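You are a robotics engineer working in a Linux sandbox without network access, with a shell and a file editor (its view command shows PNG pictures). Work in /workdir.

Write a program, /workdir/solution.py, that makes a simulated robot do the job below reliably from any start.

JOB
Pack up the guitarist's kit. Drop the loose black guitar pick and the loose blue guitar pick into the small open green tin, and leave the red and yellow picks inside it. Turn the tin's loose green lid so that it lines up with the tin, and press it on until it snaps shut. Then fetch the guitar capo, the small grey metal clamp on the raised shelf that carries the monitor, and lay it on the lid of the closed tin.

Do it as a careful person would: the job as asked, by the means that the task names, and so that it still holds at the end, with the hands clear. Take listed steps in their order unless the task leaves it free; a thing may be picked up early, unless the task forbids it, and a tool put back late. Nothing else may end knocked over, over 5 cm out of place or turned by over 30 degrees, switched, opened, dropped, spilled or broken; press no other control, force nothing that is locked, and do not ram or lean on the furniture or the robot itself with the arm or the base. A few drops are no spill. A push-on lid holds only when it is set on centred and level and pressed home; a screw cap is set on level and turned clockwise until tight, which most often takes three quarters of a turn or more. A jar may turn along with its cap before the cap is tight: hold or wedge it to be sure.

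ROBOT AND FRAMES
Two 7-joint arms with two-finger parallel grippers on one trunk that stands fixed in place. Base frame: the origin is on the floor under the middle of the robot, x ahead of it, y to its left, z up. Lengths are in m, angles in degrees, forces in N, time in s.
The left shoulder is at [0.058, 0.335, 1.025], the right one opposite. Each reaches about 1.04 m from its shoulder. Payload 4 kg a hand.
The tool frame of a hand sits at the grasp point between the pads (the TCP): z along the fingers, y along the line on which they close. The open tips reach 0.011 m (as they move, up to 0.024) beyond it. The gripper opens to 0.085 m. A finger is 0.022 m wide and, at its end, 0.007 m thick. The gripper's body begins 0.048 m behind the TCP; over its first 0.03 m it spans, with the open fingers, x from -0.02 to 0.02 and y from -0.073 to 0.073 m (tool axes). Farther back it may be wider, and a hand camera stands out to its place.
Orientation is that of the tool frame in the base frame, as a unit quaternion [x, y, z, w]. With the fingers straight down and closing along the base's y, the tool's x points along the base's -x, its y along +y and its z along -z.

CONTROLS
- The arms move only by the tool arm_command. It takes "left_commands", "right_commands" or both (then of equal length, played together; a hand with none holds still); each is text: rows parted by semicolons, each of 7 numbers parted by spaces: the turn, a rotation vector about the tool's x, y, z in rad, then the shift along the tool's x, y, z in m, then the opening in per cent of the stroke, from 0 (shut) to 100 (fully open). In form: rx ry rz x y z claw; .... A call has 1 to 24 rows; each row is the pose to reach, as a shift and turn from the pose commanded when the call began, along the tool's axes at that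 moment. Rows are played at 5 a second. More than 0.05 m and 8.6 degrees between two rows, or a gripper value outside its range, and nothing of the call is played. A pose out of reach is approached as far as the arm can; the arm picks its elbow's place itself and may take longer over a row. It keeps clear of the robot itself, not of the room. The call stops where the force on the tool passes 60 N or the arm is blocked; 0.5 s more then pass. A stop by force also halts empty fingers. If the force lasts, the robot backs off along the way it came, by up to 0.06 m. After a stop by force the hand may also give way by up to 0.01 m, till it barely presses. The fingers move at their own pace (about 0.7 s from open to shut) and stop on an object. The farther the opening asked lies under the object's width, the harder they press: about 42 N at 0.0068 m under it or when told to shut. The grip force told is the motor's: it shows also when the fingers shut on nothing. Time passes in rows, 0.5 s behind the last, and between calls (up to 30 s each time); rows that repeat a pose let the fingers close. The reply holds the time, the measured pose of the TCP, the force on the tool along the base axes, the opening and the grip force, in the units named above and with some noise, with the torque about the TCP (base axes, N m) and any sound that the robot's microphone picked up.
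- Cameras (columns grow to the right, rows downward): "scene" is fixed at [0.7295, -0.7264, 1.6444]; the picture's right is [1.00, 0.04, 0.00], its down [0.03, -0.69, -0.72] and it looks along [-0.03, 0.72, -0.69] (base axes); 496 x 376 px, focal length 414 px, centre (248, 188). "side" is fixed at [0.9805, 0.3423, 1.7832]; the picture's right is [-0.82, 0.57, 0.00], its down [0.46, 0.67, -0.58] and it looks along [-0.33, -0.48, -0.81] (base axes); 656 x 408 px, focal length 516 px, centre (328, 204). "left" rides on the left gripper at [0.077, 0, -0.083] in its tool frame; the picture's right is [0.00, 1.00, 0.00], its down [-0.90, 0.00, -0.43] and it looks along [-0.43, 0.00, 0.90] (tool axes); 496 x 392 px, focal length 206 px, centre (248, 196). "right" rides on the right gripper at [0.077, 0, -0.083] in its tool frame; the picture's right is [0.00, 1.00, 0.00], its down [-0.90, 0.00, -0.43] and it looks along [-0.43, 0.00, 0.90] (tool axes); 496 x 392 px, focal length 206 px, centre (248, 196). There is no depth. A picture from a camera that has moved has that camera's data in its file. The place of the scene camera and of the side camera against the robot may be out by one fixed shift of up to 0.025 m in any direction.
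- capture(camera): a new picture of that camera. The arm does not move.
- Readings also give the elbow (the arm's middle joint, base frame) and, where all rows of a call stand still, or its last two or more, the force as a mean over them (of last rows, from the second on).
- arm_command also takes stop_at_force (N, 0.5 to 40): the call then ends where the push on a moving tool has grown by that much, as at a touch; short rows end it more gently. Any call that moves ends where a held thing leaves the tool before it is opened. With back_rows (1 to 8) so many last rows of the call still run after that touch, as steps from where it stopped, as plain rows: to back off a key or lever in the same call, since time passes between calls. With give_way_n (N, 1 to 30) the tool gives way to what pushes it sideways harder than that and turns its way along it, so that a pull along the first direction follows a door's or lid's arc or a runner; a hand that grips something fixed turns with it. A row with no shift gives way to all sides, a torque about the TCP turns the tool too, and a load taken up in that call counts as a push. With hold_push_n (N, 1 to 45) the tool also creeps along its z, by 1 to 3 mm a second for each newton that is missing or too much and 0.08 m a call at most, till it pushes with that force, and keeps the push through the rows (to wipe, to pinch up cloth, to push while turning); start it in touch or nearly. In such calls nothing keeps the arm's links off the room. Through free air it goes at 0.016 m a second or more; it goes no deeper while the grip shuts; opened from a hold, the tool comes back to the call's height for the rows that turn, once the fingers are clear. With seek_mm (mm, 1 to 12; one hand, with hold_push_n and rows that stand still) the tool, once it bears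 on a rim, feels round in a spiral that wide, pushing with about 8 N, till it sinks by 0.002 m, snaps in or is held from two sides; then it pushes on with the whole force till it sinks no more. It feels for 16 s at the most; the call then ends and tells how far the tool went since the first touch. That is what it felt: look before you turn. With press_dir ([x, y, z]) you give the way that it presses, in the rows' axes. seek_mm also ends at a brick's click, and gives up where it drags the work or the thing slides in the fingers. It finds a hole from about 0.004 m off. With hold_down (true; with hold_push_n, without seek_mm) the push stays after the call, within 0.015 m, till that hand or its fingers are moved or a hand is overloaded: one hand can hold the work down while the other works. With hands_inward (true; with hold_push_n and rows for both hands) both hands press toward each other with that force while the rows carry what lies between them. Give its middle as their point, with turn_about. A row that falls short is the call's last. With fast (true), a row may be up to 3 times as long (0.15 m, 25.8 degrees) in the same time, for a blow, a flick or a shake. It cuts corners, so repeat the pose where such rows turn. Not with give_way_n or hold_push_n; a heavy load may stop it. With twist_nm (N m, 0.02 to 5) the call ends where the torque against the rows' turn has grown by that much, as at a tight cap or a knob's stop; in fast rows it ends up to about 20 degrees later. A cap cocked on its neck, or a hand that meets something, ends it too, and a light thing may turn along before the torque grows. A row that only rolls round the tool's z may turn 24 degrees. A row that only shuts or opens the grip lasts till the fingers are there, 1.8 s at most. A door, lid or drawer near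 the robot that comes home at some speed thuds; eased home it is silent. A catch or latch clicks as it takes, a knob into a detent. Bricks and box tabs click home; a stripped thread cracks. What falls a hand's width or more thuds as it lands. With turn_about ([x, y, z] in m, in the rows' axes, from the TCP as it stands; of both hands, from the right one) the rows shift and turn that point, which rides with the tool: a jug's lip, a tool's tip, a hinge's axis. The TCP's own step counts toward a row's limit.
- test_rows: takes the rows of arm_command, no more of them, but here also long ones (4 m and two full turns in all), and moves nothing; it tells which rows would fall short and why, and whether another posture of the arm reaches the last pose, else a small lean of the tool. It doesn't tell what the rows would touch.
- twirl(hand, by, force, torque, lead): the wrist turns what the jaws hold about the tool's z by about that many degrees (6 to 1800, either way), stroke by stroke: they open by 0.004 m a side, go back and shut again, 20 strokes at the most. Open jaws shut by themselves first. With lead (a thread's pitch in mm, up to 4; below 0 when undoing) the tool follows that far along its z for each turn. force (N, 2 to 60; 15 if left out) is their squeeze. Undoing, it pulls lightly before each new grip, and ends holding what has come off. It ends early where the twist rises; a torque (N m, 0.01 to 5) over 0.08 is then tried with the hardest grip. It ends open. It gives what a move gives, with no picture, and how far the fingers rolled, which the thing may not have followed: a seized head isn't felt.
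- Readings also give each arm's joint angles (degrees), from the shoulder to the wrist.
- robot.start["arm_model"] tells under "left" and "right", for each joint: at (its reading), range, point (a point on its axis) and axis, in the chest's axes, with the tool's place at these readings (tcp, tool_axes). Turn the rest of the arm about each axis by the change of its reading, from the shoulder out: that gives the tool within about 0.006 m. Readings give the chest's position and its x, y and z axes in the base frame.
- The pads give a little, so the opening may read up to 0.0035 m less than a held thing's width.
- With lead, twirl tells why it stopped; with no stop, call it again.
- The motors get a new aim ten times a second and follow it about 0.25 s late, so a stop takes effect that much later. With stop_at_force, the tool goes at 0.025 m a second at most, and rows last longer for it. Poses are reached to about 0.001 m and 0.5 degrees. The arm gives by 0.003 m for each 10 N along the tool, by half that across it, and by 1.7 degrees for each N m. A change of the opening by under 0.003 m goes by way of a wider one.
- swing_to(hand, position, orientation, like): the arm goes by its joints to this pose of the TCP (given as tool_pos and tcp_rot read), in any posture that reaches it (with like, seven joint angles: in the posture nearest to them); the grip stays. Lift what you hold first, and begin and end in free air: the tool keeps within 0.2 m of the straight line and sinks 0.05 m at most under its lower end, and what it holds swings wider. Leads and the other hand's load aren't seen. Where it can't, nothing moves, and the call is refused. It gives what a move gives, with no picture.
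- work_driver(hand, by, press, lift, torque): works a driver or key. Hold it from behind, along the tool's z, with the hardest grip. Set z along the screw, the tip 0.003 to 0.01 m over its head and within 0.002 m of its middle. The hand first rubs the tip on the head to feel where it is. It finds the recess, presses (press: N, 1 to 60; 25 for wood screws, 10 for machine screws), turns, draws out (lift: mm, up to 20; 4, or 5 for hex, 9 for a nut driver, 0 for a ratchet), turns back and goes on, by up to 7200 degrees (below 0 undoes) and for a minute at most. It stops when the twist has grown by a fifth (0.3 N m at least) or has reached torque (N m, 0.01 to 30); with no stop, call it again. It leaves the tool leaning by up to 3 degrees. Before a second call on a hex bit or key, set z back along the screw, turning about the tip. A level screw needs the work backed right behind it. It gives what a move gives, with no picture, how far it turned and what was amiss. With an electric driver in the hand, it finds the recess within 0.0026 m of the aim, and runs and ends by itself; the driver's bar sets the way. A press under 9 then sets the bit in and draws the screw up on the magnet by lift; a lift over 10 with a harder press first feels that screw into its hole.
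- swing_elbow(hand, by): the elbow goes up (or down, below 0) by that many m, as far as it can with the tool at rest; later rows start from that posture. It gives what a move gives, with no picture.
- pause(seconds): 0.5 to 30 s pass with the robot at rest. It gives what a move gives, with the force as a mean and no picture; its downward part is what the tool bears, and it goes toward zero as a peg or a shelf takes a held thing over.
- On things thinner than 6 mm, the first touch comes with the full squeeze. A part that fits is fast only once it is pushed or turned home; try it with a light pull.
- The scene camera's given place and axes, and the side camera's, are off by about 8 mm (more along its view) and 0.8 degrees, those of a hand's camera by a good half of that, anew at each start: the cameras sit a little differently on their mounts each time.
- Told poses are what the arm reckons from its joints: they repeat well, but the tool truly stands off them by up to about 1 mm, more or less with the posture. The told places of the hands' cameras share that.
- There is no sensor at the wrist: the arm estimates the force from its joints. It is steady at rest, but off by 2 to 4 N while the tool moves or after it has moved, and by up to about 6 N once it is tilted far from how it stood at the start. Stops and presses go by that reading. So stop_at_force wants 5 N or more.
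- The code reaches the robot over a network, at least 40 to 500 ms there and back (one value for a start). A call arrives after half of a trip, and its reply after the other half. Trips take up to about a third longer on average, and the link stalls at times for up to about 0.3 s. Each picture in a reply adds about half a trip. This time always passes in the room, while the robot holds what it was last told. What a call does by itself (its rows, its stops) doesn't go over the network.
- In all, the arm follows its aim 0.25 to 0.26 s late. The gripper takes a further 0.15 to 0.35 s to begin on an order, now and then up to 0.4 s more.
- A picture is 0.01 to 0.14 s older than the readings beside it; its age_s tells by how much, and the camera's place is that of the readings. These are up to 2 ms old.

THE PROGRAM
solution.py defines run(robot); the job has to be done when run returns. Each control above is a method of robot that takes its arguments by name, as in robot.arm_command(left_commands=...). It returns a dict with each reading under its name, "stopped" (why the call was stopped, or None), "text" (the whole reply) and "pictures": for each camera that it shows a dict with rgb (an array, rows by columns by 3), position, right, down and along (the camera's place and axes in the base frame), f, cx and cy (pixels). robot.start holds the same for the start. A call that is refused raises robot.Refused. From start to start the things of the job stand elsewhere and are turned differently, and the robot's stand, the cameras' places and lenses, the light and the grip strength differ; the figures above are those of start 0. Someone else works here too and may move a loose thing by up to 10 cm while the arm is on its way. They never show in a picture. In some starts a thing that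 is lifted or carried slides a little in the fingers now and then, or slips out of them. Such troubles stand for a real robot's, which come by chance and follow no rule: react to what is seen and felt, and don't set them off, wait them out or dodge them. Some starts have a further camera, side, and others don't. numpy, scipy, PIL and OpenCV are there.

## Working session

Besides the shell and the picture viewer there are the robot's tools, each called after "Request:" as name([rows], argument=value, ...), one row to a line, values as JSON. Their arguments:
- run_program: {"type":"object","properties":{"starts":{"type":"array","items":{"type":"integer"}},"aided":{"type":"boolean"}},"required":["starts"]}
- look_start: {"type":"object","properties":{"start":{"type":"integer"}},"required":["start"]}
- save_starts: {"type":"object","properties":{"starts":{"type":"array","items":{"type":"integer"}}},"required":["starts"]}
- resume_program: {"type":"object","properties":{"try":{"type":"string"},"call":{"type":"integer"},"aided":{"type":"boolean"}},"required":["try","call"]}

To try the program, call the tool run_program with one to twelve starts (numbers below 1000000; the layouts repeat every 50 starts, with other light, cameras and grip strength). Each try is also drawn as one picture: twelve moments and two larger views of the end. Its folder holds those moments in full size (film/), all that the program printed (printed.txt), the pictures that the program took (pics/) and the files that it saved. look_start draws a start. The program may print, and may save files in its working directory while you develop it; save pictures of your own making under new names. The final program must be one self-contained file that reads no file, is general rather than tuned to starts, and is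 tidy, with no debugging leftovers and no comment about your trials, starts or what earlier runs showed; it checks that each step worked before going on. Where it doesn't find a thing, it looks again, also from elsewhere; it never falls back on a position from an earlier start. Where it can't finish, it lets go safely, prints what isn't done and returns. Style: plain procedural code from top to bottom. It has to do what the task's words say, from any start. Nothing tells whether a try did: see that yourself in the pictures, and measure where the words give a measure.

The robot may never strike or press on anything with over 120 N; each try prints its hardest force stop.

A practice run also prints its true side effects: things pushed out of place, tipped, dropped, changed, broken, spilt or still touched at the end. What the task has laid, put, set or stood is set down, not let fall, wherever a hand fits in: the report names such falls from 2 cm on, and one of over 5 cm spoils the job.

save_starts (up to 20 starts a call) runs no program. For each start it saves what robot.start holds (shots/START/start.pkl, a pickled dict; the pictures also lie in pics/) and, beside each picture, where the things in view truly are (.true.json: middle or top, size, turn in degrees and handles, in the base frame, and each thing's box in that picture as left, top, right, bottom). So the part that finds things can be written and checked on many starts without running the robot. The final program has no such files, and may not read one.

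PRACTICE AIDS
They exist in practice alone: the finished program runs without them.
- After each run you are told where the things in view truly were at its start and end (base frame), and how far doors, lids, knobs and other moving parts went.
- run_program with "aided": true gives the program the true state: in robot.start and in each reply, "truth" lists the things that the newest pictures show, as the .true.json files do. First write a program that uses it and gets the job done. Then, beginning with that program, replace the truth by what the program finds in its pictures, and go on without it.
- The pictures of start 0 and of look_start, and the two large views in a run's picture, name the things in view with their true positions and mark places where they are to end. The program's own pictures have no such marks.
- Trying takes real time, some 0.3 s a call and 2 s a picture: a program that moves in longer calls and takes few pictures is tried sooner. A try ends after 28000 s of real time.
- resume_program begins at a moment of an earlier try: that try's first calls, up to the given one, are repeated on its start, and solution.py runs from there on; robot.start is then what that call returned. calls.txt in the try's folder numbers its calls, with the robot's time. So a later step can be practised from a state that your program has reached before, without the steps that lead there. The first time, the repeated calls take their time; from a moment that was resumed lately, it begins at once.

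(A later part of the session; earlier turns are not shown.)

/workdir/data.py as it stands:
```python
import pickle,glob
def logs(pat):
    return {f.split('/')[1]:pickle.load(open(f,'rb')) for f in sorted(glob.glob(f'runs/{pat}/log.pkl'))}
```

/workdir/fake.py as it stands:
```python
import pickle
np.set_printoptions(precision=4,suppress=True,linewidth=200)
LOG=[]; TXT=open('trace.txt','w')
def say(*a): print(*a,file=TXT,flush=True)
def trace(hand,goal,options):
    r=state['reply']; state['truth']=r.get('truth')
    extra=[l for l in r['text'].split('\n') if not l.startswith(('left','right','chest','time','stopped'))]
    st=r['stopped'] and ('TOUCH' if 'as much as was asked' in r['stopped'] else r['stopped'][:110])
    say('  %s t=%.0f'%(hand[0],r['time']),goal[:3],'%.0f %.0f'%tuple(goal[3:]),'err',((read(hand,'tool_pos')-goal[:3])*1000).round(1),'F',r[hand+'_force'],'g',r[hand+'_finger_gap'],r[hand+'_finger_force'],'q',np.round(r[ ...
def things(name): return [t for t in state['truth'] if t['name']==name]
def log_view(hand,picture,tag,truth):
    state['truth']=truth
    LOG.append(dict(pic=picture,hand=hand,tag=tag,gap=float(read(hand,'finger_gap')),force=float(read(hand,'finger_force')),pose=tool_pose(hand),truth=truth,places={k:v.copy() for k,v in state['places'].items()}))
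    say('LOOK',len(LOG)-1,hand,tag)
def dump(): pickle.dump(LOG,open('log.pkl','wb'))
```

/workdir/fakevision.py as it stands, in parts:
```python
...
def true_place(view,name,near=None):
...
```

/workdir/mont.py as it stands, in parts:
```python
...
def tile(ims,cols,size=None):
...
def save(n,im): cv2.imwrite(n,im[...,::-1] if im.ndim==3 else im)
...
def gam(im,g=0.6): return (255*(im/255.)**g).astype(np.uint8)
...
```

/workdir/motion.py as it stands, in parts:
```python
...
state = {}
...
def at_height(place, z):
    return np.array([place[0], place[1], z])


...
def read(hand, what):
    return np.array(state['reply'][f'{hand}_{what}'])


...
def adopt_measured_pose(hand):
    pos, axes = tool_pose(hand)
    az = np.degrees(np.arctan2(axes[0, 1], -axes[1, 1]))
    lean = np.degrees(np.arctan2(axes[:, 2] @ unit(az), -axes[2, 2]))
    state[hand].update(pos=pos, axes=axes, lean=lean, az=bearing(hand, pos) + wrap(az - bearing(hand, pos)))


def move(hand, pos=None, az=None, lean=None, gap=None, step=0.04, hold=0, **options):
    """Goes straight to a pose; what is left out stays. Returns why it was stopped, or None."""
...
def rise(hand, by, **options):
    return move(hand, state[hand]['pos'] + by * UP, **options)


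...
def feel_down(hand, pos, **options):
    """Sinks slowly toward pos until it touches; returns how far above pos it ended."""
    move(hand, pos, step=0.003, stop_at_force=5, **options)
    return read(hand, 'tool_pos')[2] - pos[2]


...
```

Request:
run_program(starts=[0,2,13,26], aided=true)

```text
start 0: the program ran to its end; ended at 123 s after 78 calls; force stops 0; side effects: none; picture: runs/013_start0/film.png
truly, at the start (base frame, m): guitar pick middle [0.654, 0.042, 0.821], turned -76.0 degrees; pick tin middle [0.542, 0.092, 0.83], turned 4.0 degrees; guitar pick middle [0.542, 0.0, 0.821], turned -122.0 degrees; guitar capo middle [0.988, -0.308, 0.987], turned -93.0 degrees; tin lid middle [0.63, 0.2, 0.824], turned -90.0 degrees; guitar pick middle [0.542, 0.111, 0.825], turned 94.0 degrees; guitar pick middle [0.545, 0.075, 0.825], turned 94.0 degrees
truly, at the end (base frame, m): guitar pick middle [0.548, 0.09, 0.826], turned -12.0 degrees; pick tin middle [0.546, 0.092, 0.83], turned 4.0 degrees; guitar pick middle [0.545, 0.092, 0.827], turned -139.0 degrees; guitar capo middle [0.55, 0.097, 0.852], turned -60.0 degrees; tin lid middle [0.546, 0.092, 0.838], turned -176.0 degrees; gel wrist rest middle [0.596, -0.609, 0.828]; pop filter middle [0.378, -0.865, 1.02], turned to -0.0 degrees (shut 0.0, open -60.0); keypad zero key middle [0.71, -0.471, 0.827], slid to -0.0 (shut 0.0, open 0.002); forward arrow key middle [0.71, -0.439, 0.827], slid to -0.0 (shut 0.0, open 0.002); down arrow key middle [0.71, -0.421, 0.827], slid to -0.0 (shut 0.0, open 0.002); keypad dot key middle [0.71, -0.499, 0.827], slid to -0.0 (shut 0.0, open 0.002); back arrow key middle [0.71, -0.403, 0.827], slid to -0.0 (shut 0.0, open 0.002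); second ctrl key middle [0.71, -0.375, 0.827], slid to -0.0 (shut 0.0, open 0.002); keypad enter key middle [0.719, -0.517, 0.827], slid to -0.0 (shut 0.0, open 0.002); second fn key middle [0.71, -0.353, 0.827], slid to -0.0 (shut 0.0, open 0.002); keypad one key middle [0.728, -0.462, 0.827], slid to -0.0 (shut 0.0, open 0.002)
truly, parts that move: forward arrow key slides from 0 (shut) to 2 (open) mm: -0 at the start, -0 to -0 on the way, -0 at the end; keypad zero key slides from 0 (shut) to 2 (open) mm: -0 at the start, -0 to -0 on the way, -0 at the end; down arrow key slides from 0 (shut) to 2 (open) mm: -0 at the start, -0 to -0 on the way, -0 at the end; back arrow key slides from 0 (shut) to 2 (open) mm: -0 at the start, -0 to -0 on the way, -0 at the end; keypad dot key slides from 0 (shut) to 2 (open) mm: -0 at the start, -0 to -0 on the way, -0 at the end; second ctrl key slides from 0 (shut) to 2 (open) mm: -0 at the start, -0 to -0 on the way, -0 at the end; pop filter turns from 0 (shut) to -60 (open) degrees: -0 at the start, -0 to -0 on the way, -0 at the end; second fn key slides from 0 (shut) to 2 (open) mm: -0 at the start, -0 to -0 on the way, -0 at the end

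start 2: the program ran to its end; ended at 128 s after 86 calls; force stops 0; side effects: none; picture: runs/013_start2/film.png
truly, at the start (base frame, m): guitar pick middle [0.536, -0.061, 0.821], turned 127.0 degrees; pick tin middle [0.82, 0.108, 0.83], turned -32.0 degrees; guitar pick middle [0.746, -0.056, 0.821], turned -87.0 degrees; guitar capo middle [0.988, -0.308, 0.987], turned -93.0 degrees; tin lid middle [0.63, 0.2, 0.824], turned -90.0 degrees
truly, at the end (base frame, m): guitar pick middle [0.823, 0.109, 0.826], turned 164.0 degrees; pick tin middle [0.822, 0.11, 0.83], turned -32.0 degrees; guitar pick middle [0.819, 0.11, 0.827], turned -16.0 degrees; guitar capo middle [0.829, 0.115, 0.852], turned -71.0 degrees; tin lid middle [0.822, 0.11, 0.838], turned -32.0 degrees; gel wrist rest middle [0.596, -0.609, 0.828]; keypad zero key middle [0.71, -0.471, 0.827], slid to -0.0 (shut 0.0, open 0.002); pop filter middle [0.378, -0.865, 1.02], turned to -0.0 degrees (shut 0.0, open -60.0); back arrow key middle [0.71, -0.403, 0.827], slid to -0.0 (shut 0.0, open 0.002); second ctrl key middle [0.71, -0.375, 0.827], slid to -0.0 (shut 0.0, open 0.002); keypad enter key middle [0.719, -0.517, 0.827], slid to -0.0 (shut 0.0, open 0.002); second fn key middle [0.71, -0.353, 0.827], slid to -0.0 (shut 0.0, open 0.002); menu key middle [0.71, -0.332, 0.827], slid to -0.0 (shut 0.0, open 0.002); second shift key middle [0.728, -0.364, 0.827], slid to -0.0 (shut 0.0, open 0.002); second alt key middle [0.71, -0.309, 0.827], slid to -0.0 (shut 0.0, open 0.002); instant print middle [0.825, 0.472, 0.981], turned -86.0 degrees
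truly, parts that move: keypad zero key slides from 0 (shut) to 2 (open) mm: -0 at the start, -0 to -0 on the way, -0 at the end; down arrow key slides from 0 (shut) to 2 (open) mm: -0 at the start, -0 to -0 on the way, -0 at the end; back arrow key slides from 0 (shut) to 2 (open) mm: -0 at the start, -0 to -0 on the way, -0 at the end; second ctrl key slides from 0 (shut) to 2 (open) mm: -0 at the start, -0 to -0 on the way, -0 at the end; pop filter turns from 0 (shut) to -60 (open) degrees: -0 at the start, -0 to -0 on the way, -0 at the end; second fn key slides from 0 (shut) to 2 (open) mm: -0 at the start, -0 to -0 on the way, -0 at the end; keypad enter key slides from 0 (shut) to 2 (open) mm: -0 at the start, -0 to -0 on the way, -0 at the end; up arrow key slides from 0 (shut) to 2 (open) mm: -0 at the start, -0 to -0 on the way, -0 at the end

start 13: the program ran to its end; ended at 156 s after 80 calls; force stops 0; side effects: none; picture: runs/013_start13/film.png
truly, at the start (base frame, m): guitar pick middle [0.731, -0.128, 0.821], turned -126.0 degrees; pick tin middle [0.825, 0.004, 0.83], turned 95.0 degrees; guitar pick middle [0.83, 0.061, 0.821], turned 98.0 degrees; guitar capo middle [0.988, -0.358, 0.987], turned -93.0 degrees; tin lid middle [0.63, 0.15, 0.824], turned -90.0 degrees
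truly, at the end (base frame, m): guitar pick middle [0.829, 0.001, 0.825], turned -155.0 degrees; pick tin middle [0.829, -0.002, 0.83], turned 95.0 degrees; guitar pick middle [0.832, -0.001, 0.827], turned 91.0 degrees; guitar capo middle [0.833, 0.006, 0.852], turned -56.0 degrees; tin lid middle [0.829, -0.002, 0.838], turned -85.0 degrees; gel wrist rest middle [0.596, -0.66, 0.828]; second ctrl key middle [0.71, -0.426, 0.827], slid to -0.0 (shut 0.0, open 0.002); keypad zero key middle [0.71, -0.522, 0.827], slid to -0.0 (shut 0.0, open 0.002); second shift key middle [0.728, -0.414, 0.827], slid to -0.0 (shut 0.0, open 0.002); keypad enter key middle [0.719, -0.567, 0.827], slid to -0.0 (shut 0.0, open 0.002); instant print middle [0.825, 0.422, 0.981], turned -86.0 degrees; enter key middle [0.746, -0.419, 0.827], slid to -0.0 (shut 0.0, open 0.002); space key middle [0.71, -0.293, 0.827], slid to -0.0 (shut 0.0, open 0.002)
truly, parts that move: back arrow key slides from 0 (shut) to 2 (open) mm: -0 at the start, -0 to -0 on the way, -0 at the end; down arrow key slides from 0 (shut) to 2 (open) mm: -0 at the start, -0 to -0 on the way, -0 at the end; second ctrl key slides from 0 (shut) to 2 (open) mm: -0 at the start, -0 to -0 on the way, -0 at the end; forward arrow key slides from 0 (shut) to 2 (open) mm: -0 at the start, -0 to -0 on the way, -0 at the end; menu key slides from 0 (shut) to 2 (open) mm: -0 at the start, -0 to -0 on the way, -0 at the end; keypad zero key slides from 0 (shut) to 2 (open) mm: -0 at the start, -0 to -0 on the way, -0 at the end; second alt key slides from 0 (shut) to 2 (open) mm: -0 at the start, -0 to -0 on the way, -0 at the end; second shift key slides from 0 (shut) to 2 (open) mm: -0 at the start, -0 to -0 on the way, -0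 at the end

start 26: the program ran to its end; ended at 159 s after 94 calls; force stops 0; side effects: none; picture: runs/013_start26/film.png
truly, at the start (base frame, m): guitar pick middle [0.509, -0.077, 0.821], turned -157.0 degrees; pick tin middle [0.695, 0.016, 0.83], turned -73.0 degrees; guitar pick middle [0.874, 0.02, 0.821], turned 147.0 degrees; guitar capo middle [0.988, -0.358, 0.987], turned -93.0 degrees; tin lid middle [0.63, 0.15, 0.824], turned -90.0 degrees
truly, at the end (base frame, m): guitar pick middle [0.696, 0.015, 0.825], turned -151.0 degrees; pick tin middle [0.697, 0.014, 0.83], turned -73.0 degrees; guitar pick middle [0.765, 0.023, 0.821], turned 21.0 degrees; guitar capo middle [0.699, 0.02, 0.852], turned -50.0 degrees; tin lid middle [0.697, 0.014, 0.838], turned -73.0 degrees; gel wrist rest middle [0.596, -0.66, 0.828]; second ctrl key middle [0.71, -0.426, 0.827], slid to -0.0 (shut 0.0, open 0.002); second fn key middle [0.71, -0.403, 0.827], slid to -0.0 (shut 0.0, open 0.002); keypad zero key middle [0.71, -0.522, 0.827], slid to -0.0 (shut 0.0, open 0.002); menu key middle [0.71, -0.382, 0.827], slid to -0.0 (shut 0.0, open 0.002); second alt key middle [0.71, -0.359, 0.827], slid to -0.0 (shut 0.0, open 0.002); second shift key middle [0.728, -0.414, 0.827], slid to -0.0 (shut 0.0, open 0.002); slash key middle [0.728, -0.38, 0.827], slid to -0.0 (shut 0.0, open 0.002); dot key middle [0.728, -0.361, 0.827], slid to -0.0 (shut 0.0, open 0.002); instant print middle [0.825, 0.422, 0.981], turned -86.0 degrees; comma key middle [0.728, -0.343, 0.827], slid to -0.0 (shut 0.0, open 0.002)
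truly, parts that move: back arrow key slides from 0 (shut) to 2 (open) mm: -0 at the start, -0 to -0 on the way, -0 at the end; down arrow key slides from 0 (shut) to 2 (open) mm: -0 at the start, -0 to -0 on the way, -0 at the end; second ctrl key slides from 0 (shut) to 2 (open) mm: -0 at the start, -0 to -0 on the way, -0 at the end; forward arrow key slides from 0 (shut) to 2 (open) mm: -0 at the start, -0 to -0 on the way, -0 at the end; second fn key slides from 0 (shut) to 2 (open) mm: -0 at the start, -0 to -0 on the way, -0 at the end; menu key slides from 0 (shut) to 2 (open) mm: -0 at the start, -0 to -0 on the way, -0 at the end; keypad zero key slides from 0 (shut) to 2 (open) mm: -0 at the start, -0 to -0 on the way, -0 at the end; second alt key slides from 0 (shut) to 2 (open) mm: -0 at the start, -0 to -0 on the way, -0 at the end
```

```bash
cd /workdir; cut -c1-235 runs/013_start26/trace.txt | sed -e "s/{'stop_at_force': \([0-9]*\)}/S\1/" | sed -n '14,200p'; grep -h -v '^  \|LOOK' runs/013_start{0,2,13}/trace.txt
```

```text
  r t=29 [ 0.5115 -0.0759  0.8752] 23 17 err [ 0.1 -0.5  0. ] F [0.0, 0.6, -1.3] g 0.0501 0.0 q [ 71  42  64 107 -57  47  42]   
LOOK 4 right pick hover black
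  r t=30 [ 0.5115 -0.0759  0.8602] 23 17 err [-0.5  0.1 -0.3] F [0.8, 1.3, 0.7] g 0.0319 0.2 q [ 70  43  62 108 -59  45  44]   S8
  r t=33 [ 0.5115 -0.0759  0.8402] 23 17 err [0.3 0.2 5. ] F [0.1, 1.9, -1.1] g 0.0319 0.0 q [ 68  44  60 109 -61  43  46] TOUCH  S5
  r t=34 [ 0.5118 -0.0757  0.8437] 23 17 err [0.2 0.2 2. ] F [-0.7, 2.3, 4.5] g 0.0252 3.6 q [ 68  44  60 109 -62  43  46]   
  r t=36 [ 0.5118 -0.0757  0.8537] 23 17 err [-0.3 -0.2  0.1] F [1.9, 1.2, -1.4] g 0.0249 2.8 q [ 69  43  60 108 -60  44  45]   
PINCH black ('right', 0, -90, 17) True
  r t=37 [ 0.5118 -0.0757  0.8757] 23 17 err [-0.6 -0.6  0.6] F [0.5, 2.0, -1.3] g 0.0249 3.3 q [ 70  42  63 107 -56  46  42]   
  r t=40 [0.6981 0.0177 0.878 ] 29 17 err [ 0.1 -0.2  0.6] F [0.6, 2.2, -1.1] g 0.0249 2.8 q [ 49  62  58  56 -56  68  26]   
LOOK 5 right tin hover
  r t=42 [0.6981 0.0177 0.857 ] 29 17 err [-0.3  0.3  0.6] F [1.9, 3.5, -0.3] g 0.0249 2.6 q [ 50  63  57  58 -57  65  27]   S5
  r t=45 [0.6981 0.0177 0.857 ] 29 17 err [-0.4  0.2  0.4] F [1.3, 3.5, -0.1] g 0.0316 0.0 q [ 50  63  57  58 -57  65  28]   
  r t=46 [0.6981 0.0177 0.895 ] 29 17 err [-0.2 -0.1  0.3] F [0.6, 1.9, -0.6] g 0.0316 0.1 q [ 49  60  57  55 -54  69  25]   
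  r t=47 [0.6981 0.0177 0.895 ] 29 17 err [-0.1 -0.1  0.7] F [1.1, 1.4, 0.8] g 0.0703 0.0 q [ 49  60  57  55 -54  69  25]   
LOOK 6 right dropped black
  r t=49 [0.6981 0.0177 0.9   ] 29 17 err [-0.3 -0.4  0.6] F [-1.1, 1.9, 0.5] g 0.0703 0.1 q [ 49  60  57  55 -54  69  25]   
  r t=53 [ 0.4  -0.46  1.1 ] 0 15 err [-1.3 -0.2 -1.2] F [0.8, 2.2, 0.4] g 0.0703 0.0 q [ 78  12 122 103 -22  73  48]   
  l t=57 [0.8678 0.024  0.89  ] -33 42 err [0.5 0.2 0.4] F [1.9, -0.3, -0.3] g 0.0504 0.0 q [ 15  61  -6  49 -12  30  26]   
  l t=58 [0.8678 0.024  0.8744] -33 42 err [0.2 0.6 0.4] F [1.3, -0.9, 0.0] g 0.0504 0.1 q [ 14  62  -7  50 -12  28  26]   
LOOK 7 left pick hover blue
  l t=60 [0.8678 0.024  0.8594] -33 42 err [0.5 0.6 0.6] F [1.7, -0.2, 1.1] g 0.0325 0.1 q [ 14  63  -7  50 -12  27  27]   S8
  l t=62 [0.8678 0.024  0.8394] -33 42 err [0.7 0.2 5.4] F [-0.3, 0.0, 3.6] g 0.0325 0.3 q [ 14  65  -8  51 -12  25  28]   S5
  l t=64 [0.8678 0.024  0.8379] -33 42 err [ 1.2 -0.5  7.1] F [0.9, 0.5, 5.4] g 0.0241 3.3 q [ 14  64  -8  51 -12  24  28]   
  l t=65 [0.8678 0.024  0.8479] -33 42 err [ 0.3  0.6 -1. ] F [1.7, 0.4, -0.5] g 0.0269 0.0 q [ 14  64  -8  51 -12  25  28] stopped in row 3 (left hand): the held thing left the tool; the commanded pose is now the measured one  
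PINCH blue ('left', 0, -90, 42) False
  l t=67 [0.8681 0.0246 0.8469] -33 42 err [0.  0.1 0.3] F [1.8, 0.3, -0.4] g 0.0325 0.1 q [ 14  64  -8  51 -12  25  28]   
  l t=68 [0.8678 0.024  0.8744] -33 42 err [0.  0.4 0.3] F [2.0, 0.4, 2.0] g 0.0504 0.1 q [ 14  62  -7  50 -12  28  26]   
LOOK 8 left pick hover blue
  l t=70 [0.8665 0.0266 0.8594] -29 42 err [ 0.1  0.3 -0.1] F [1.6, -0.5, 1.0] g 0.0325 0.1 q [ 16  62  -4  53 -12  24  22]   S8
  l t=72 [0.8665 0.0266 0.8394] -29 42 err [-0.2  0.4  5.1] F [0.8, -1.4, 1.6] g 0.0325 0.1 q [ 16  63  -4  54 -12  22  22] TOUCH  S5
  l t=74 [0.8663 0.027  0.843 ] -29 42 err [ 0.7 -0.5  3.1] F [1.5, -1.7, 0.7] g 0.0224 0.0 q [ 16  63  -4  53 -12  23  22] stopped in row 3 (left hand): the held thing left the tool; the commanded pose is now the measured one  
  l t=76 [0.867  0.0265 0.8561] -29 42 err [ 0.1 -0.5  0. ] F [1.4, -0.4, 0.5] g 0.0137 0.0 q [ 17  63  -3  52 -12  24  21]   
PINCH blue ('left', 0, -90, 42) False
  l t=78 [0.867  0.0265 0.8561] -29 42 err [ 0.  -0.5 -0.1] F [1.4, -0.5, 0.5] g 0.0328 0.0 q [ 17  63  -3  52 -12  24  21]   
  l t=79 [0.8665 0.0266 0.8744] -29 42 err [ 0.1 -0.2 -0.2] F [1.0, -0.3, -0.6] g 0.0501 0.1 q [ 17  61  -3  52 -12  26  20]   
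LOOK 9 left pick hover blue
  l t=82 [0.8665 0.0256 0.8594] -29 42 err [ 0.1 -0.1 -1.5] F [1.2, -0.8, 0.6] g 0.0328 0.2 q [ 17  62  -3  52 -12  24  21]   S8
  l t=84 [0.8665 0.0256 0.8394] -29 42 err [ 0.6 -0.1  5.3] F [1.4, 0.0, 1.1] g 0.0328 0.4 q [ 16  64  -4  53 -12  23  21] TOUCH  S5
  l t=85 [0.8671 0.0255 0.8432] -29 42 err [-0.2  0.   2. ] F [2.9, 0.4, 3.1] g 0.0252 2.0 q [ 17  64  -4  53 -12  23  22]   
  l t=88 [0.8671 0.0255 0.8532] -29 42 err [-0.6  0.1  1.7] F [1.7, -0.6, -0.5] g 0.0252 2.4 q [ 17  63  -4  52 -12  24  21]   
PINCH blue ('left', 0, -90, 42) True
  l t=90 [0.8671 0.0255 0.8752] -29 42 err [-0.6  0.6 -0.3] F [0.9, -1.7, -0.1] g 0.0252 2.2 q [ 17  61  -3  52 -11  26  20]   
  l t=92 [0.688  0.0195 0.8771] -27 42 err [-1.1  0.7  0.3] F [1.4, -1.6, 0.0] g 0.0241 0.0 q [ 26  42  -1  96 -14   1  14]   
  l t=94 [0.688  0.0195 0.8771] -27 42 err [-0.9  0.9  0.4] F [1.2, -1.4, -0.1] g 0.0319 0.0 q [ 26  42   0  96 -14   1  14]   
  l t=95 [0.688  0.0195 0.895 ] -27 42 err [-0.6  1.2  0.4] F [1.6, -1.6, -0.5] g 0.0319 0.1 q [ 26  40   0  95 -14   4  14]   
  l t=97 [0.688  0.0195 0.895 ] -27 42 err [-0.3  1.2  0.7] F [1.5, -1.4, 0.1] g 0.07 0.1 q [ 26  40   0  95 -14   4  14]   
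LOOK 10 left dropped blue
LID ('left', 0, np.float64(17.0), 12)
  l t=99 [0.6292 0.15   0.89  ] -0 12 err [0.1 0.6 1.7] F [1.4, -1.6, -0.9] g 0.0851 0.1 q [ 34  40  25  82 -16  49  -6]   
  l t=100 [0.6292 0.15   0.8739] -0 12 err [-0.   1.6  1.3] F [0.8, -0.5, 0.3] g 0.0851 0.1 q [ 33  41  24  83 -17  47  -5]   
LOOK 11 left lid hover
  l t=102 [0.6292 0.15   0.8539] -0 12 err [0.2 1.6 0.9] F [0.5, -1.0, 0.0] g 0.0787 0.0 q [ 33  43  23  85 -18  44  -5]   S8
  l t=104 [0.6292 0.15   0.8389] -0 12 err [0.1 1.6 1. ] F [1.5, -0.2, -0.6] g 0.0787 0.0 q [ 32  44  23  85 -18  42  -5]   S5
  l t=106 [0.6292 0.15   0.8389] -0 12 err [0.1 1.6 0.9] F [1.7, -0.6, -0.5] g 0.0661 17.2 q [ 32  44  23  86 -18  42  -5]   
  l t=108 [0.6292 0.15   0.8709] -0 12 err [0.2 0.7 1.1] F [2.2, -0.9, -1.2] g 0.0661 17.2 q [ 33  41  24  84 -17  47  -6]   
  l t=110 [ 0.6225 -0.0062  0.8739] 17 12 err [-0.9  1.3  0.7] F [1.7, -0.6, -0.7] g 0.0661 17.2 q [ 50  52  33  63 -19  62 -39]   
LOOK 12 left tin ahead
  l t=112 [0.6943 0.0158 0.8659] 17 12 err [-0.9  1.3  0.4] F [1.2, -0.3, -0.2] g 0.0661 16.9 q [ 40  60  31  47 -20  69 -36]   
LOOK 13 left lid over tin
LIDERR [0. 2.] 0.0
  l t=114 [0.6943 0.0138 0.8659] 17 12 err [-0.7  1.4  0.2] F [1.8, -0.8, -0.2] g 0.0661 17.8 q [ 41  60  31  46 -20  69 -37]   
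  l t=116 [0.6943 0.0138 0.8509] 17 12 err [-0.3  1.1  8.3] F [1.3, -0.2, 0.8] g 0.0661 16.9 q [ 41  60  31  47 -19  68 -37] TOUCH  S5
SEAT 0.00830573516391142 [ 0.695  0.015  0.848 17.   ] [ 0.695  0.016  0.84  17.   ]
  l t=118 [0.694  0.0149 0.8592] 17 12 err [  1.6  -0.7 -19.8] F [-3.6, 1.6, 23.5] g 0.0655 16.9 q [ 41  61  30  49 -20  65 -37]  ['heard: snap'] {'hold_push_n': 25, 'press_dir': [np.float64(-0.21233239678841753), np.float64(0.00932878
SNAP True [ 0.696  0.014  0.842 17.   ] [ 0.696  0.014  0.84  17.   ]
  l t=120 [0.6956 0.0142 0.8394] 17 13 err [ 1.9 -0.4 -5.9] F [3.6, 0.4, 15.9] g 0.0809 7.4 q [ 40  61  30  50 -20  64 -36]   
  l t=121 [0.6956 0.0142 0.905 ] 17 13 err [ -3.5   0.1 -56.5] F [0.4, -1.2, -2.5] g 0.0851 0.1 q [ 40  60  29  49 -19  66 -37] stopped in row 2 (left hand): the held thing left the tool; the commanded pose is now the measured one  
  l t=122 [0.6921 0.0143 0.905 ] 17 12 err [0.6 1.2 1.2] F [0.5, 0.5, -1.3] g 0.0784 0.1 q [ 39  58  30  43 -18  74 -38]   
LOOK 14 left closed
  l t=127 [0.4  0.46 1.1 ] -0 15 err [0.5 0.9 0.4] F [1.7, -0.8, -0.9] g 0.0784 0.0 q [ 19  -5  42 102  -3  68  24]   
  r t=130 [ 0.8  -0.3   1.07] -0 55 err [-1.2 -0.3  0.6] F [2.0, 1.6, -0.3] g 0.0851 0.0 q [ 34  36  50  89 -79  23  61]   
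LOOK 15 right shelf
  r t=133 [ 0.9474 -0.3559  1.0231] -3 55 err [-0.7  1.   1.4] F [2.5, 1.8, -0.6] g 0.0851 0.1 q [ 19  58  54  56 -76  34  40]   
LOOK 16 right capo hover
  r t=134 [ 0.9378 -0.3813  1.0231] -8 55 err [-1.4  0.6  1.9] F [4.4, 1.9, 1.0] g 0.0851 0.2 q [ 20  58  57  58 -74  32  35]   
LOOK 17 right capo hover
  r t=136 [ 0.9526 -0.3834  1.0171] -8 55 err [-1.1  0.9  1.8] F [2.1, 3.1, 0.9] g 0.0851 0.0 q [ 18  60  57  54 -73  33  32]   S8
  r t=138 [ 0.9526 -0.3834  0.9951] -8 55 err [-0.6  0.8  1.6] F [2.4, 1.9, 1.3] g 0.0851 0.2 q [ 18  61  55  56 -75  31  35]   S5
  r t=140 [ 0.9526 -0.3834  0.9951] -8 55 err [-0.4  0.6  2.2] F [2.4, 2.0, 1.2] g 0.0739 21.4 q [ 18  62  55  55 -74  32  34]   
  r t=142 [ 0.9526 -0.3834  1.0101] -8 55 err [-0.5  1.5  1.5] F [3.7, 1.8, -0.8] g 0.0739 22.3 q [ 18  61  56  54 -73  33  32]   
LOOK 18 right capo held
  r t=144 [ 0.8226 -0.3834  1.0101] -8 55 err [-0.8  1.   0.9] F [3.0, 2.3, 1.3] g 0.0739 22.0 q [ 24  42  45  89 -95  20  73]   
  r t=149 [0.6794 0.0001 0.8821] 40 55 err [-1.2  0.6  0.9] F [2.0, 1.8, 0.6] g 0.0739 21.6 q [  49   51   43  106 -130   47  123]   
LOOK 19 right capo over lid
  r t=152 [0.6794 0.0001 0.8561] 40 55 err [-0.1  0.2  6.4] F [1.0, 1.2, 0.4] g 0.0739 21.9 q [  48   54   43  106 -134   50  125] TOUCH  S5
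LAY 0.0064259365011735126
  r t=153 [0.6793 0.0003 0.8625] 40 56 err [-0.2  0.1  0.1] F [0.4, 2.6, 1.7] g 0.0851 0.0 q [  49   54   43  106 -134   49  126]   
  r t=154 [0.6793 0.0003 0.905 ] 40 56 err [-0.7  0.5 -0.5] F [1.0, 1.0, -1.0] g 0.0851 0.0 q [  49   48   44  106 -127   45  121]   
LOOK 20 right capo laid
DONE [True, True, True, True]
  r t=159 [ 0.4  -0.46  1.1 ] 0 15 err [-0.8  3.   4.6] F [0.9, 2.5, -1.1] g 0.0851 0.1 q [ 77  13 122 102 -22  74  48]   
PINCH black ('left', 0, 90, 17) True
PINCH blue ('right', 0, -90, 17) True
LID ('left', 0, np.float64(274.0), 12)
LIDERR [ 0. -1.] 0.0
SEAT 0.004605735163911495 [  0.545   0.092   0.844 -86.   ] [ 0.544  0.092  0.84  94.   ]
SNAP True [  0.545   0.091   0.842 -86.   ] [ 0.545  0.091  0.84  94.   ]
LAY 0.005425936501173512
DONE [True, True, True, True]
PINCH black ('left', 0, -90, 17) False
PINCH black ('left', 0, -90, 17) True
PINCH blue ('left', 0, 90, 42) True
LID ('right', 0, np.float64(58.0), 42)
LIDERR [0. 4.] 0.0
SEAT 0.004422263378779601 [ 0.82   0.109  0.843 58.   ] [ 0.82   0.109  0.84  58.   ]
SNAP True [ 0.821  0.11   0.842 58.   ] [ 0.821  0.11   0.84  58.   ]
LAY 0.003925936501173455
DONE [True, True, True, True]
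PINCH black ('right', 0, -90, 17) True
PINCH blue ('left', 1, -90, 42) True
LID ('left', 0, np.float64(365.0), 32)
LIDERR [0. 0.] 0.0
SEAT 0.004672514000689243 [ 0.825 -0.001  0.843  5.   ] [  0.825   0.      0.84  185.   ]
SNAP True [ 0.829 -0.002  0.842  5.   ] [  0.829  -0.002   0.84  185.   ]
LAY 0.004325936501173522
DONE [True, True, True, True]
```

```bash
cd /workdir; grep -n -B3 -A6 'lid over tin' runs/013_start0/trace.txt | cut -c1-150; grep -n capture runs/013_start0/calls.txt | cut -c1-100 | tail -12
```

```text
54-  l t=81 [0.5367 0.1676 0.8739] -86 12 err [ 0.1 -0.5  0.9] F [0.6, 0.0, -0.3] g 0.0659 28.4 q [-14  42 -42  93  20  50  54]   
55-LOOK 10 left tin ahead
56-  l t=83 [0.5439 0.0928 0.8659] -86 12 err [ 0.4 -1.   1.5] F [0.0, 0.7, 0.3] g 0.0659 28.5 q [ -3  44 -40  88  21  50  47]   
57:LOOK 11 left lid over tin
58-LIDERR [ 0. -1.] 0.0
59-  l t=84 [0.5439 0.0938 0.8659] -86 12 err [ 0.2 -0.4  1.5] F [0.3, 0.8, 1.4] g 0.0659 28.1 q [ -3  44 -40  88  21  50  47]   
60-  l t=86 [0.5439 0.0938 0.8509] -86 12 err [ 0.6 -1.1  4.6] F [0.8, 0.0, 2.1] g 0.0659 28.9 q [ -3  45 -39  89  22  48  47] TOUCH  {'stop_at_force'
61-SEAT 0.004605735163911495 [  0.545   0.092   0.844 -86.   ] [ 0.544  0.092  0.84  94.   ]
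62-  l t=88 [0.5445 0.0927 0.8555] -86 12 err [ 0.9 -1.  -8.1] F [-3.5, 2.1, 19.7] g 0.0659 29.3 q [ -3  46 -39  89  22  47  47]  ['heard: snap'] {'ho
63-SNAP True [  0.545   0.091   0.842 -86.   ] [ 0.545  0.091  0.84  94.   ]
29:29 46.4 s capture
36:36 55.3 s capture
41:41 61.9 s capture
46:46 70.7 s capture
52:52 81.1 s capture
54:54 82.9 s capture
60:60 91.5 s capture
63:63 97.9 s capture
65:65 99.7 s capture
70:70 106.5 s capture
73:73 113.5 s capture
77:77 118.5 s capture
```

```bash
cd /workdir; python3 - <<'E'
from mont import *
from data import *
L=logs('013*')
ims=[]
for k,l in L.items():
    for tag in ('tin hover','dropped blue','lid hover','tin ahead','lid over tin','closed'):
        e=[x for x in l if x['tag']==tag][0]
        im=gam(e['pic']['rgb'][50:350,110:386],0.8); cv2.putText(im,k[4:]+' '+tag,(3,14),0,0.45,(255,255,0),1); ims.append(im)
save('v/a.png',tile(ims,6))
E
```

```text
(no output)
```

View /workdir/v/a.png

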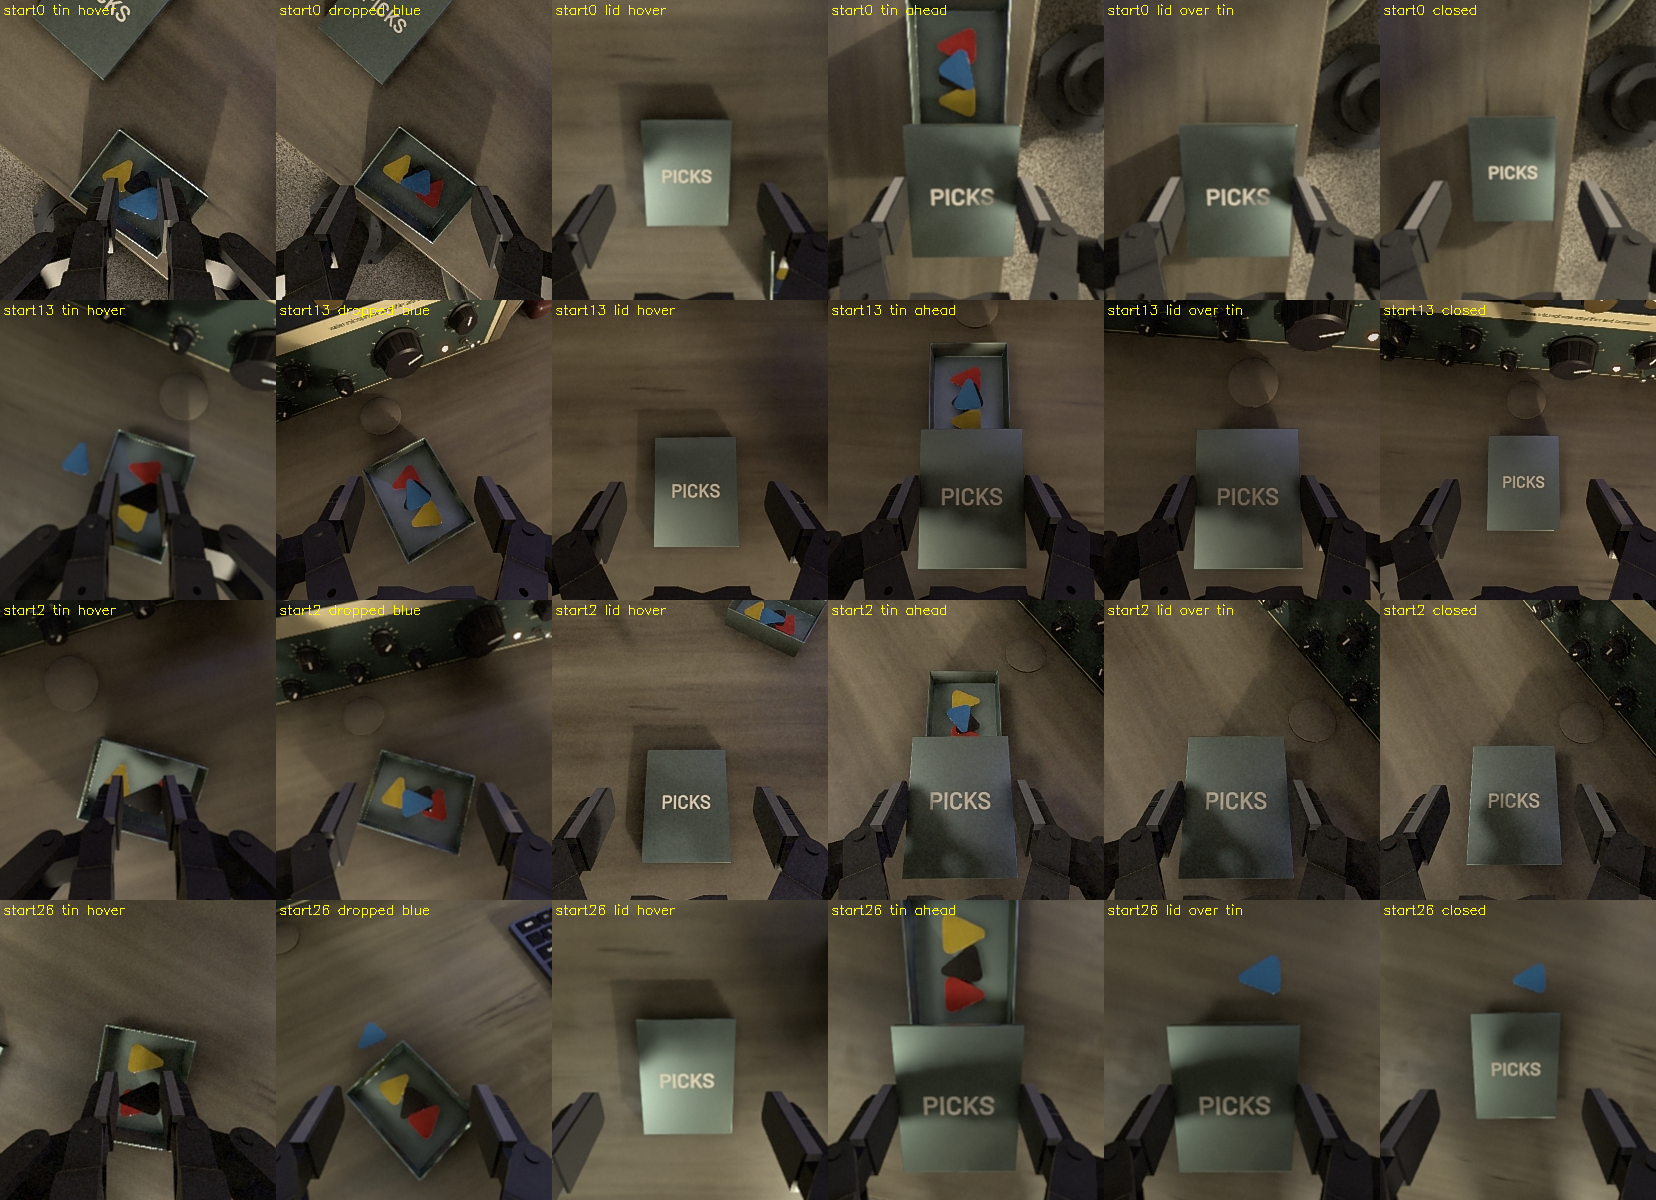

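```bash
cd /workdir; cat > e9.py <<'E'
def run(robot):
    state.update(robot=robot, reply=robot.start, places={})
    hand='left'
    state[hand] = {'gap': 0.06, 'parked': False}
    adopt_measured_pose(hand); move(hand,hold=1)
    home=state[hand]['pos'].copy(); az=state[hand]['az']
    def st(): return '%s %s tilt %d'%(true_place(state['truth'],'lid'),true_place(state['truth'],'tin'),things('tin lid')[0]['tilt'])
    for dx,dy,da in ((0,0,0),(1,0,0),(-1,0,0),(2,0,0),(-2,0,0),(3,0,0),(-3,0,0),(0,1,0),(0,-1,0),(0,2,0),(0,-2,0),(0,3,0),(0,-3,0),(0,0,2),(0,0,-3),(0,0,5)):
        d=true_place(state['truth'],'tin')-true_place(state['truth'],'lid')
        move(hand,state[hand]['pos']+at_height(d,0)+np.array([dx,dy,0])/1000,az+da,hold=1); a=st()
        feel_down(hand,at_height(state[hand]['pos'],home[2]-0.016)); z1=read(hand,'tool_pos')[2]; b=st()
        rise(hand,-0.003,hold=2); z2=read(hand,'tool_pos')[2]
        say('RES',dx,dy,da,a,'|',round((z1-home[2])*1000,1),b,'|',round((z2-home[2])*1000,1),st(),read(hand,'force'))
        if 'snap' in state['reply']['text']: break
        move(hand,at_height(state[hand]['pos'],home[2]),az,hold=1)
E
cat motion.py fake.py fakevision.py e9.py > solution.py
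```

```text
(no output)
```

Request:
resume_program(try="013_start0", call=55, aided=true)

```text
start 0: the program ran to its end; ended at 166 s after 65 calls; force stops 0; side effects: pick tin/cap is still touched; picture: runs/014_start0/film.png
truly, at the start (base frame, m): guitar pick middle [0.654, 0.042, 0.821], turned -76.0 degrees; pick tin middle [0.542, 0.092, 0.83], turned 4.0 degrees; guitar pick middle [0.542, 0.0, 0.821], turned -122.0 degrees; guitar capo middle [0.988, -0.308, 0.987], turned -93.0 degrees; tin lid middle [0.63, 0.2, 0.824], turned -90.0 degrees; guitar pick middle [0.542, 0.111, 0.825], turned 94.0 degrees; guitar pick middle [0.545, 0.075, 0.825], turned 94.0 degrees
truly, at the end (base frame, m): guitar pick middle [0.544, 0.087, 0.826], turned -11.0 degrees; pick tin middle [0.543, 0.091, 0.83], turned 3.0 degrees; guitar pick middle [0.542, 0.09, 0.827], turned -138.0 degrees; guitar capo middle [0.988, -0.308, 0.987], turned -93.0 degrees; tin lid middle [0.545, 0.092, 0.852], turned -175.0 degrees; guitar pick middle [0.543, 0.109, 0.825], turned 94.0 degrees; guitar pick middle [0.546, 0.073, 0.825], turned 94.0 degrees; ctrl key middle [0.71, -0.128, 0.827], slid to -0.0 (shut 0.0, open 0.002); shift key middle [0.728, -0.135, 0.827], slid to -0.0 (shut 0.0, open 0.002); fn key middle [0.71, -0.153, 0.827], slid to -0.0 (shut 0.0, open 0.002); caps key middle [0.747, -0.131, 0.827], slid to -0.0 (shut 0.0, open 0.002); tab key middle [0.765, -0.128, 0.827], slid to -0.0 (shut 0.0, open 0.002); alt key middle [0.71, -0.176, 0.827], slid to -0.0 (shut 0.0, open 0.002); letter z key middle [0.728, -0.165, 0.827], slid to -0.0 (shut 0.0, open 0.002); letter a key middle [0.747, -0.156, 0.827], slid to -0.0 (shut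 0.0, open 0.002); grave key middle [0.783, -0.124, 0.827], slid to -0.0 (shut 0.0, open 0.002)
truly, parts that move: forward arrow key slides from 0 (shut) to 2 (open) mm: -0 at the start, -0 to -0 on the way, -0 at the end; keypad zero key slides from 0 (shut) to 2 (open) mm: -0 at the start, -0 to -0 on the way, -0 at the end; down arrow key slides from 0 (shut) to 2 (open) mm: -0 at the start, -0 to -0 on the way, -0 at the end; back arrow key slides from 0 (shut) to 2 (open) mm: -0 at the start, -0 to -0 on the way, -0 at the end; keypad dot key slides from 0 (shut) to 2 (open) mm: -0 at the start, -0 to -0 on the way, -0 at the end; second ctrl key slides from 0 (shut) to 2 (open) mm: -0 at the start, -0 to -0 on the way, -0 at the end; pop filter turns from 0 (shut) to -60 (open) degrees: -0 at the start, -0 to -0 on the way, -0 at the end; second fn key slides from 0 (shut) to 2 (open) mm: -0 at the start, -0 to -0 on the way, -0 at the end
```

```bash
cd /workdir; grep RES runs/014_start0/trace.txt | sed 's/  */ /g'
```

```text
RES 0 0 0 [ 0.544 0.092 0.855 -86. ] [ 0.544 0.092 0.84 94. ] tilt 0 | -12.3 [ 0.545 0.091 0.843 -86. ] [ 0.545 0.092 0.84 94. ] tilt 0 | -12.5 [ 0.545 0.091 0.843 -86. ] [ 0.545 0.091 0.84 94. ] tilt 0 [-1. 1.9 5.4]
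RES 1 0 0 [ 0.545 0.092 0.855 -86. ] [ 0.544 0.092 0.84 94. ] tilt 1 | -7.5 [ 0.545 0.092 0.848 -86. ] [ 0.544 0.092 0.84 94. ] tilt 1 | -7.8 [ 0.545 0.092 0.848 -86. ] [ 0.544 0.092 0.84 94. ] tilt 0 [-0.7 0. 6.1]
RES -1 0 0 [ 0.543 0.091 0.855 -86. ] [ 0.544 0.092 0.84 94. ] tilt 1 | -12.1 [ 0.544 0.091 0.844 -86. ] [ 0.544 0.091 0.84 94. ] tilt 1 | -12.3 [ 0.544 0.091 0.843 -86. ] [ 0.544 0.091 0.84 94. ] tilt 1 [-0.3 -1.1 6.5]
RES 2 0 0 [ 0.545 0.092 0.855 -86. ] [ 0.543 0.092 0.84 94. ] tilt 1 | -7.6 [ 0.545 0.092 0.848 -86. ] [ 0.543 0.091 0.84 94. ] tilt 1 | -7.9 [ 0.546 0.092 0.848 -86. ] [ 0.543 0.091 0.84 94. ] tilt 0 [-0.4 1.6 6. ]
RES -2 0 0 [ 0.542 0.091 0.855 -86. ] [ 0.543 0.091 0.84 94. ] tilt 0 | -8.0 [ 0.541 0.091 0.848 -86. ] [ 0.544 0.091 0.84 94. ] tilt 0 | -8.4 [ 0.542 0.091 0.847 -86. ] [ 0.544 0.091 0.841 94. ] tilt 1 [0. 0.2 4.4]
RES 3 0 0 [ 0.546 0.091 0.855 -86. ] [ 0.544 0.091 0.84 94. ] tilt 0 | -7.8 [ 0.546 0.091 0.848 -86. ] [ 0.544 0.091 0.84 94. ] tilt 0 | -8.0 [ 0.546 0.091 0.848 -86. ] [ 0.544 0.091 0.84 94. ] tilt 0 [0.9 1.1 5.6]
RES -3 0 0 [ 0.542 0.091 0.856 -86. ] [ 0.544 0.091 0.84 94. ] tilt 0 | -8.4 [ 0.542 0.091 0.847 -86. ] [ 0.544 0.091 0.84 94. ] tilt 1 | -8.5 [ 0.542 0.091 0.847 -86. ] [ 0.545 0.091 0.841 94. ] tilt 1 [-0.3 -0.8 5.5]
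RES 0 1 0 [ 0.545 0.092 0.855 -86. ] [ 0.544 0.091 0.84 94. ] tilt 0 | -8.3 [ 0.544 0.092 0.848 -86. ] [ 0.544 0.092 0.84 94. ] tilt 1 | -11.4 [ 0.544 0.092 0.845 -86. ] [ 0.544 0.092 0.84 94. ] tilt 1 [ 0. 0.9 -0.1]
RES 0 -1 0 [ 0.544 0.091 0.856 -86. ] [ 0.544 0.092 0.84 94. ] tilt 1 | -8.3 [ 0.544 0.091 0.848 -86. ] [ 0.544 0.092 0.84 94. ] tilt 0 | -11.1 [ 0.545 0.091 0.845 -86. ] [ 0.545 0.091 0.84 94. ] tilt 1 [0.7 0.1 0.3]
RES 0 2 0 [ 0.544 0.093 0.856 -86. ] [ 0.544 0.091 0.84 94. ] tilt 1 | -8.5 [ 0.545 0.093 0.848 -86. ] [ 0.545 0.091 0.84 94. ] tilt 1 | -9.3 [ 0.545 0.093 0.847 -86. ] [ 0.545 0.091 0.84 94. ] tilt 1 [-0.9 0.9 2.5]
RES 0 -2 0 [ 0.544 0.09 0.857 -86. ] [ 0.544 0.091 0.84 94. ] tilt 1 | -12.2 [ 0.545 0.09 0.844 -86. ] [ 0.544 0.09 0.84 94. ] tilt 1 | -12.6 [ 0.545 0.09 0.844 -86. ] [ 0.545 0.09 0.84 94. ] tilt 1 [-1. 1.8 5.3]
RES 0 3 0 [ 0.544 0.092 0.856 -86. ] [ 0.544 0.09 0.84 94. ] tilt 1 | -7.9 [ 0.544 0.093 0.848 -86. ] [ 0.544 0.09 0.84 94. ] tilt 0 | -8.0 [ 0.544 0.093 0.848 -86. ] [ 0.544 0.09 0.84 94. ] tilt 0 [-0.7 0.3 5.8]
RES 0 -3 0 [ 0.545 0.087 0.855 -86. ] [ 0.544 0.09 0.84 94. ] tilt 1 | -10.1 [ 0.544 0.087 0.848 -86. ] [ 0.544 0.09 0.84 94. ] tilt 3 | -10.9 [ 0.545 0.086 0.847 -86. ] [ 0.544 0.09 0.84 94. ] tilt 3 [-1.2 1. 4.1]
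RES 0 0 2 [ 0.544 0.09 0.858 -84. ] [ 0.544 0.09 0.84 94. ] tilt 3 | -7.8 [ 0.545 0.089 0.849 -84. ] [ 0.544 0.09 0.84 94. ] tilt 1 | -8.2 [ 0.545 0.089 0.849 -84. ] [ 0.544 0.09 0.84 94. ] tilt 1 [-0.1 -0.1 2.9]
RES 0 0 -3 [ 0.543 0.091 0.858 -88. ] [ 0.543 0.091 0.84 94. ] tilt 2 | -8.0 [ 0.544 0.091 0.848 -88. ] [ 0.544 0.091 0.84 94. ] tilt 0 | -8.4 [ 0.544 0.091 0.847 -88. ] [ 0.544 0.091 0.84 94. ] tilt 0 [-1.5 -0.2 5.8]
RES 0 0 5 [ 0.544 0.092 0.856 -81. ] [ 0.544 0.091 0.84 94. ] tilt 0 | -8.5 [ 0.545 0.091 0.847 -81. ] [ 0.544 0.09 0.84 94. ] tilt 0 | -8.6 [ 0.545 0.091 0.848 -81. ] [ 0.544 0.09 0.84 94. ] tilt 0 [0.2 0.5 6.3]
```

```bash
cd /workdir; cat > e9.py <<'E'
def run(robot):
    state.update(robot=robot, reply=robot.start, places={})
    hand='left'
    state[hand] = {'gap': 0.06, 'parked': False}
    adopt_measured_pose(hand); move(hand,hold=1)
    home=state[hand]['pos'].copy(); az=state[hand]['az']
    def st(): return '%s %s tilt %d'%(true_place(state['truth'],'lid'),true_place(state['truth'],'tin'),things('tin lid')[0]['tilt'])
    for dx,dy,da in ((2,0,0),(-2.5,0,0),(0,2.5,0),(2,-2,0),(0,0,2),(1.5,1.5,-2),(-3,2,1),(0,0,4)):
        d=true_place(state['truth'],'tin')-true_place(state['truth'],'lid')
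        move(hand,state[hand]['pos']+at_height(d,0)+np.array([dx,dy,0])/1000,true_place(state['truth'],'tin')[3]-180+da,hold=1); a=st()
        feel_down(hand,at_height(state[hand]['pos'],home[2]-0.016)); z1=read(hand,'tool_pos')[2]; b=st(); t=state['reply']['time']
        move(hand,hold=1,hold_push_n=8,seek_mm=4,press_dir=[float(v) for v in -state[hand]['axes'][2]]); z2=read(hand,'tool_pos')[2]
        say('RES',dx,dy,da,a,'|',round((z1-home[2])*1000,1),'|',round((z2-home[2])*1000,1),st(),read(hand,'force'),round(state['reply']['time']-t),state['reply']['stopped'],[l for l in state['reply']['text'].split('\n') if not l.startswith(('left','right','chest','time','stopped'))])
        if 'snap' in state['reply']['text']: break
        move(hand,at_height(state[hand]['pos'],home[2]),az,hold=1)
E
cat motion.py fake.py fakevision.py e9.py > solution.py
```

```text
(no output)
```

Request:
resume_program(try="013_start0", call=55, aided=true)

```text
start 0: the program ran to its end; ended at 113 s after 8 calls; force stops 0; side effects: pick tin/cap is still touched; picture: runs/015_start0/film.png
truly, at the start (base frame, m): guitar pick middle [0.654, 0.042, 0.821], turned -76.0 degrees; pick tin middle [0.542, 0.092, 0.83], turned 4.0 degrees; guitar pick middle [0.542, 0.0, 0.821], turned -122.0 degrees; guitar capo middle [0.988, -0.308, 0.987], turned -93.0 degrees; tin lid middle [0.63, 0.2, 0.824], turned -90.0 degrees; guitar pick middle [0.542, 0.111, 0.825], turned 94.0 degrees; guitar pick middle [0.545, 0.075, 0.825], turned 94.0 degrees
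truly, at the end (base frame, m): pick tin middle [0.541, 0.088, 0.83], turned 3.0 degrees; guitar capo middle [0.988, -0.308, 0.987], turned -93.0 degrees; tin lid middle [0.541, 0.088, 0.838], turned -177.0 degrees; ctrl key middle [0.71, -0.128, 0.827], slid to -0.0 (shut 0.0, open 0.002); shift key middle [0.728, -0.135, 0.827], slid to -0.0 (shut 0.0, open 0.002); fn key middle [0.71, -0.153, 0.827], slid to -0.0 (shut 0.0, open 0.002); caps key middle [0.747, -0.131, 0.827], slid to -0.0 (shut 0.0, open 0.002); tab key middle [0.765, -0.128, 0.827], slid to -0.0 (shut 0.0, open 0.002); alt key middle [0.71, -0.176, 0.827], slid to -0.0 (shut 0.0, open 0.002); letter z key middle [0.728, -0.165, 0.827], slid to -0.0 (shut 0.0, open 0.002); letter a key middle [0.747, -0.156, 0.827], slid to -0.0 (shut 0.0, open 0.002); grave key middle [0.783, -0.124, 0.827], slid to -0.0 (shut 0.0, open 0.002); letter q key middle [0.765, -0.151, 0.827], slid to -0.0 (shut 0.0, open 0.002); letter x key middle [0.728, -0.183, 0.827], slid to -0.0 (shut 0.0, open 0.002); letter s key middle [0.747, -0.174, 0.827], slid to -0.0 (shut 0.0, open 0.002); one key middle [0.783, -0.142, 0.827], slid to -0.0 (shut 0.0, open 0.002)
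truly, parts that move: ctrl key slides from 0 (shut) to 2 (open) mm: -0 at the start, -0 to -0 on the way, -0 at the end; shift key slides from 0 (shut) to 2 (open) mm: -0 at the start, -0 to -0 on the way, -0 at the end; fn key slides from 0 (shut) to 2 (open) mm: -0 at the start, -0 to -0 on the way, -0 at the end; caps key slides from 0 (shut) to 2 (open) mm: -0 at the start, -0 to -0 on the way, -0 at the end; tab key slides from 0 (shut) to 2 (open) mm: -0 at the start, -0 to -0 on the way, -0 at the end; alt key slides from 0 (shut) to 2 (open) mm: -0 at the start, -0 to -0 on the way, -0 at the end; letter z key slides from 0 (shut) to 2 (open) mm: -0 at the start, -0 to -0 on the way, -0 at the end; letter a key slides from 0 (shut) to 2 (open) mm: -0 at the start, -0 to -0 on the way, -0 at the end
```

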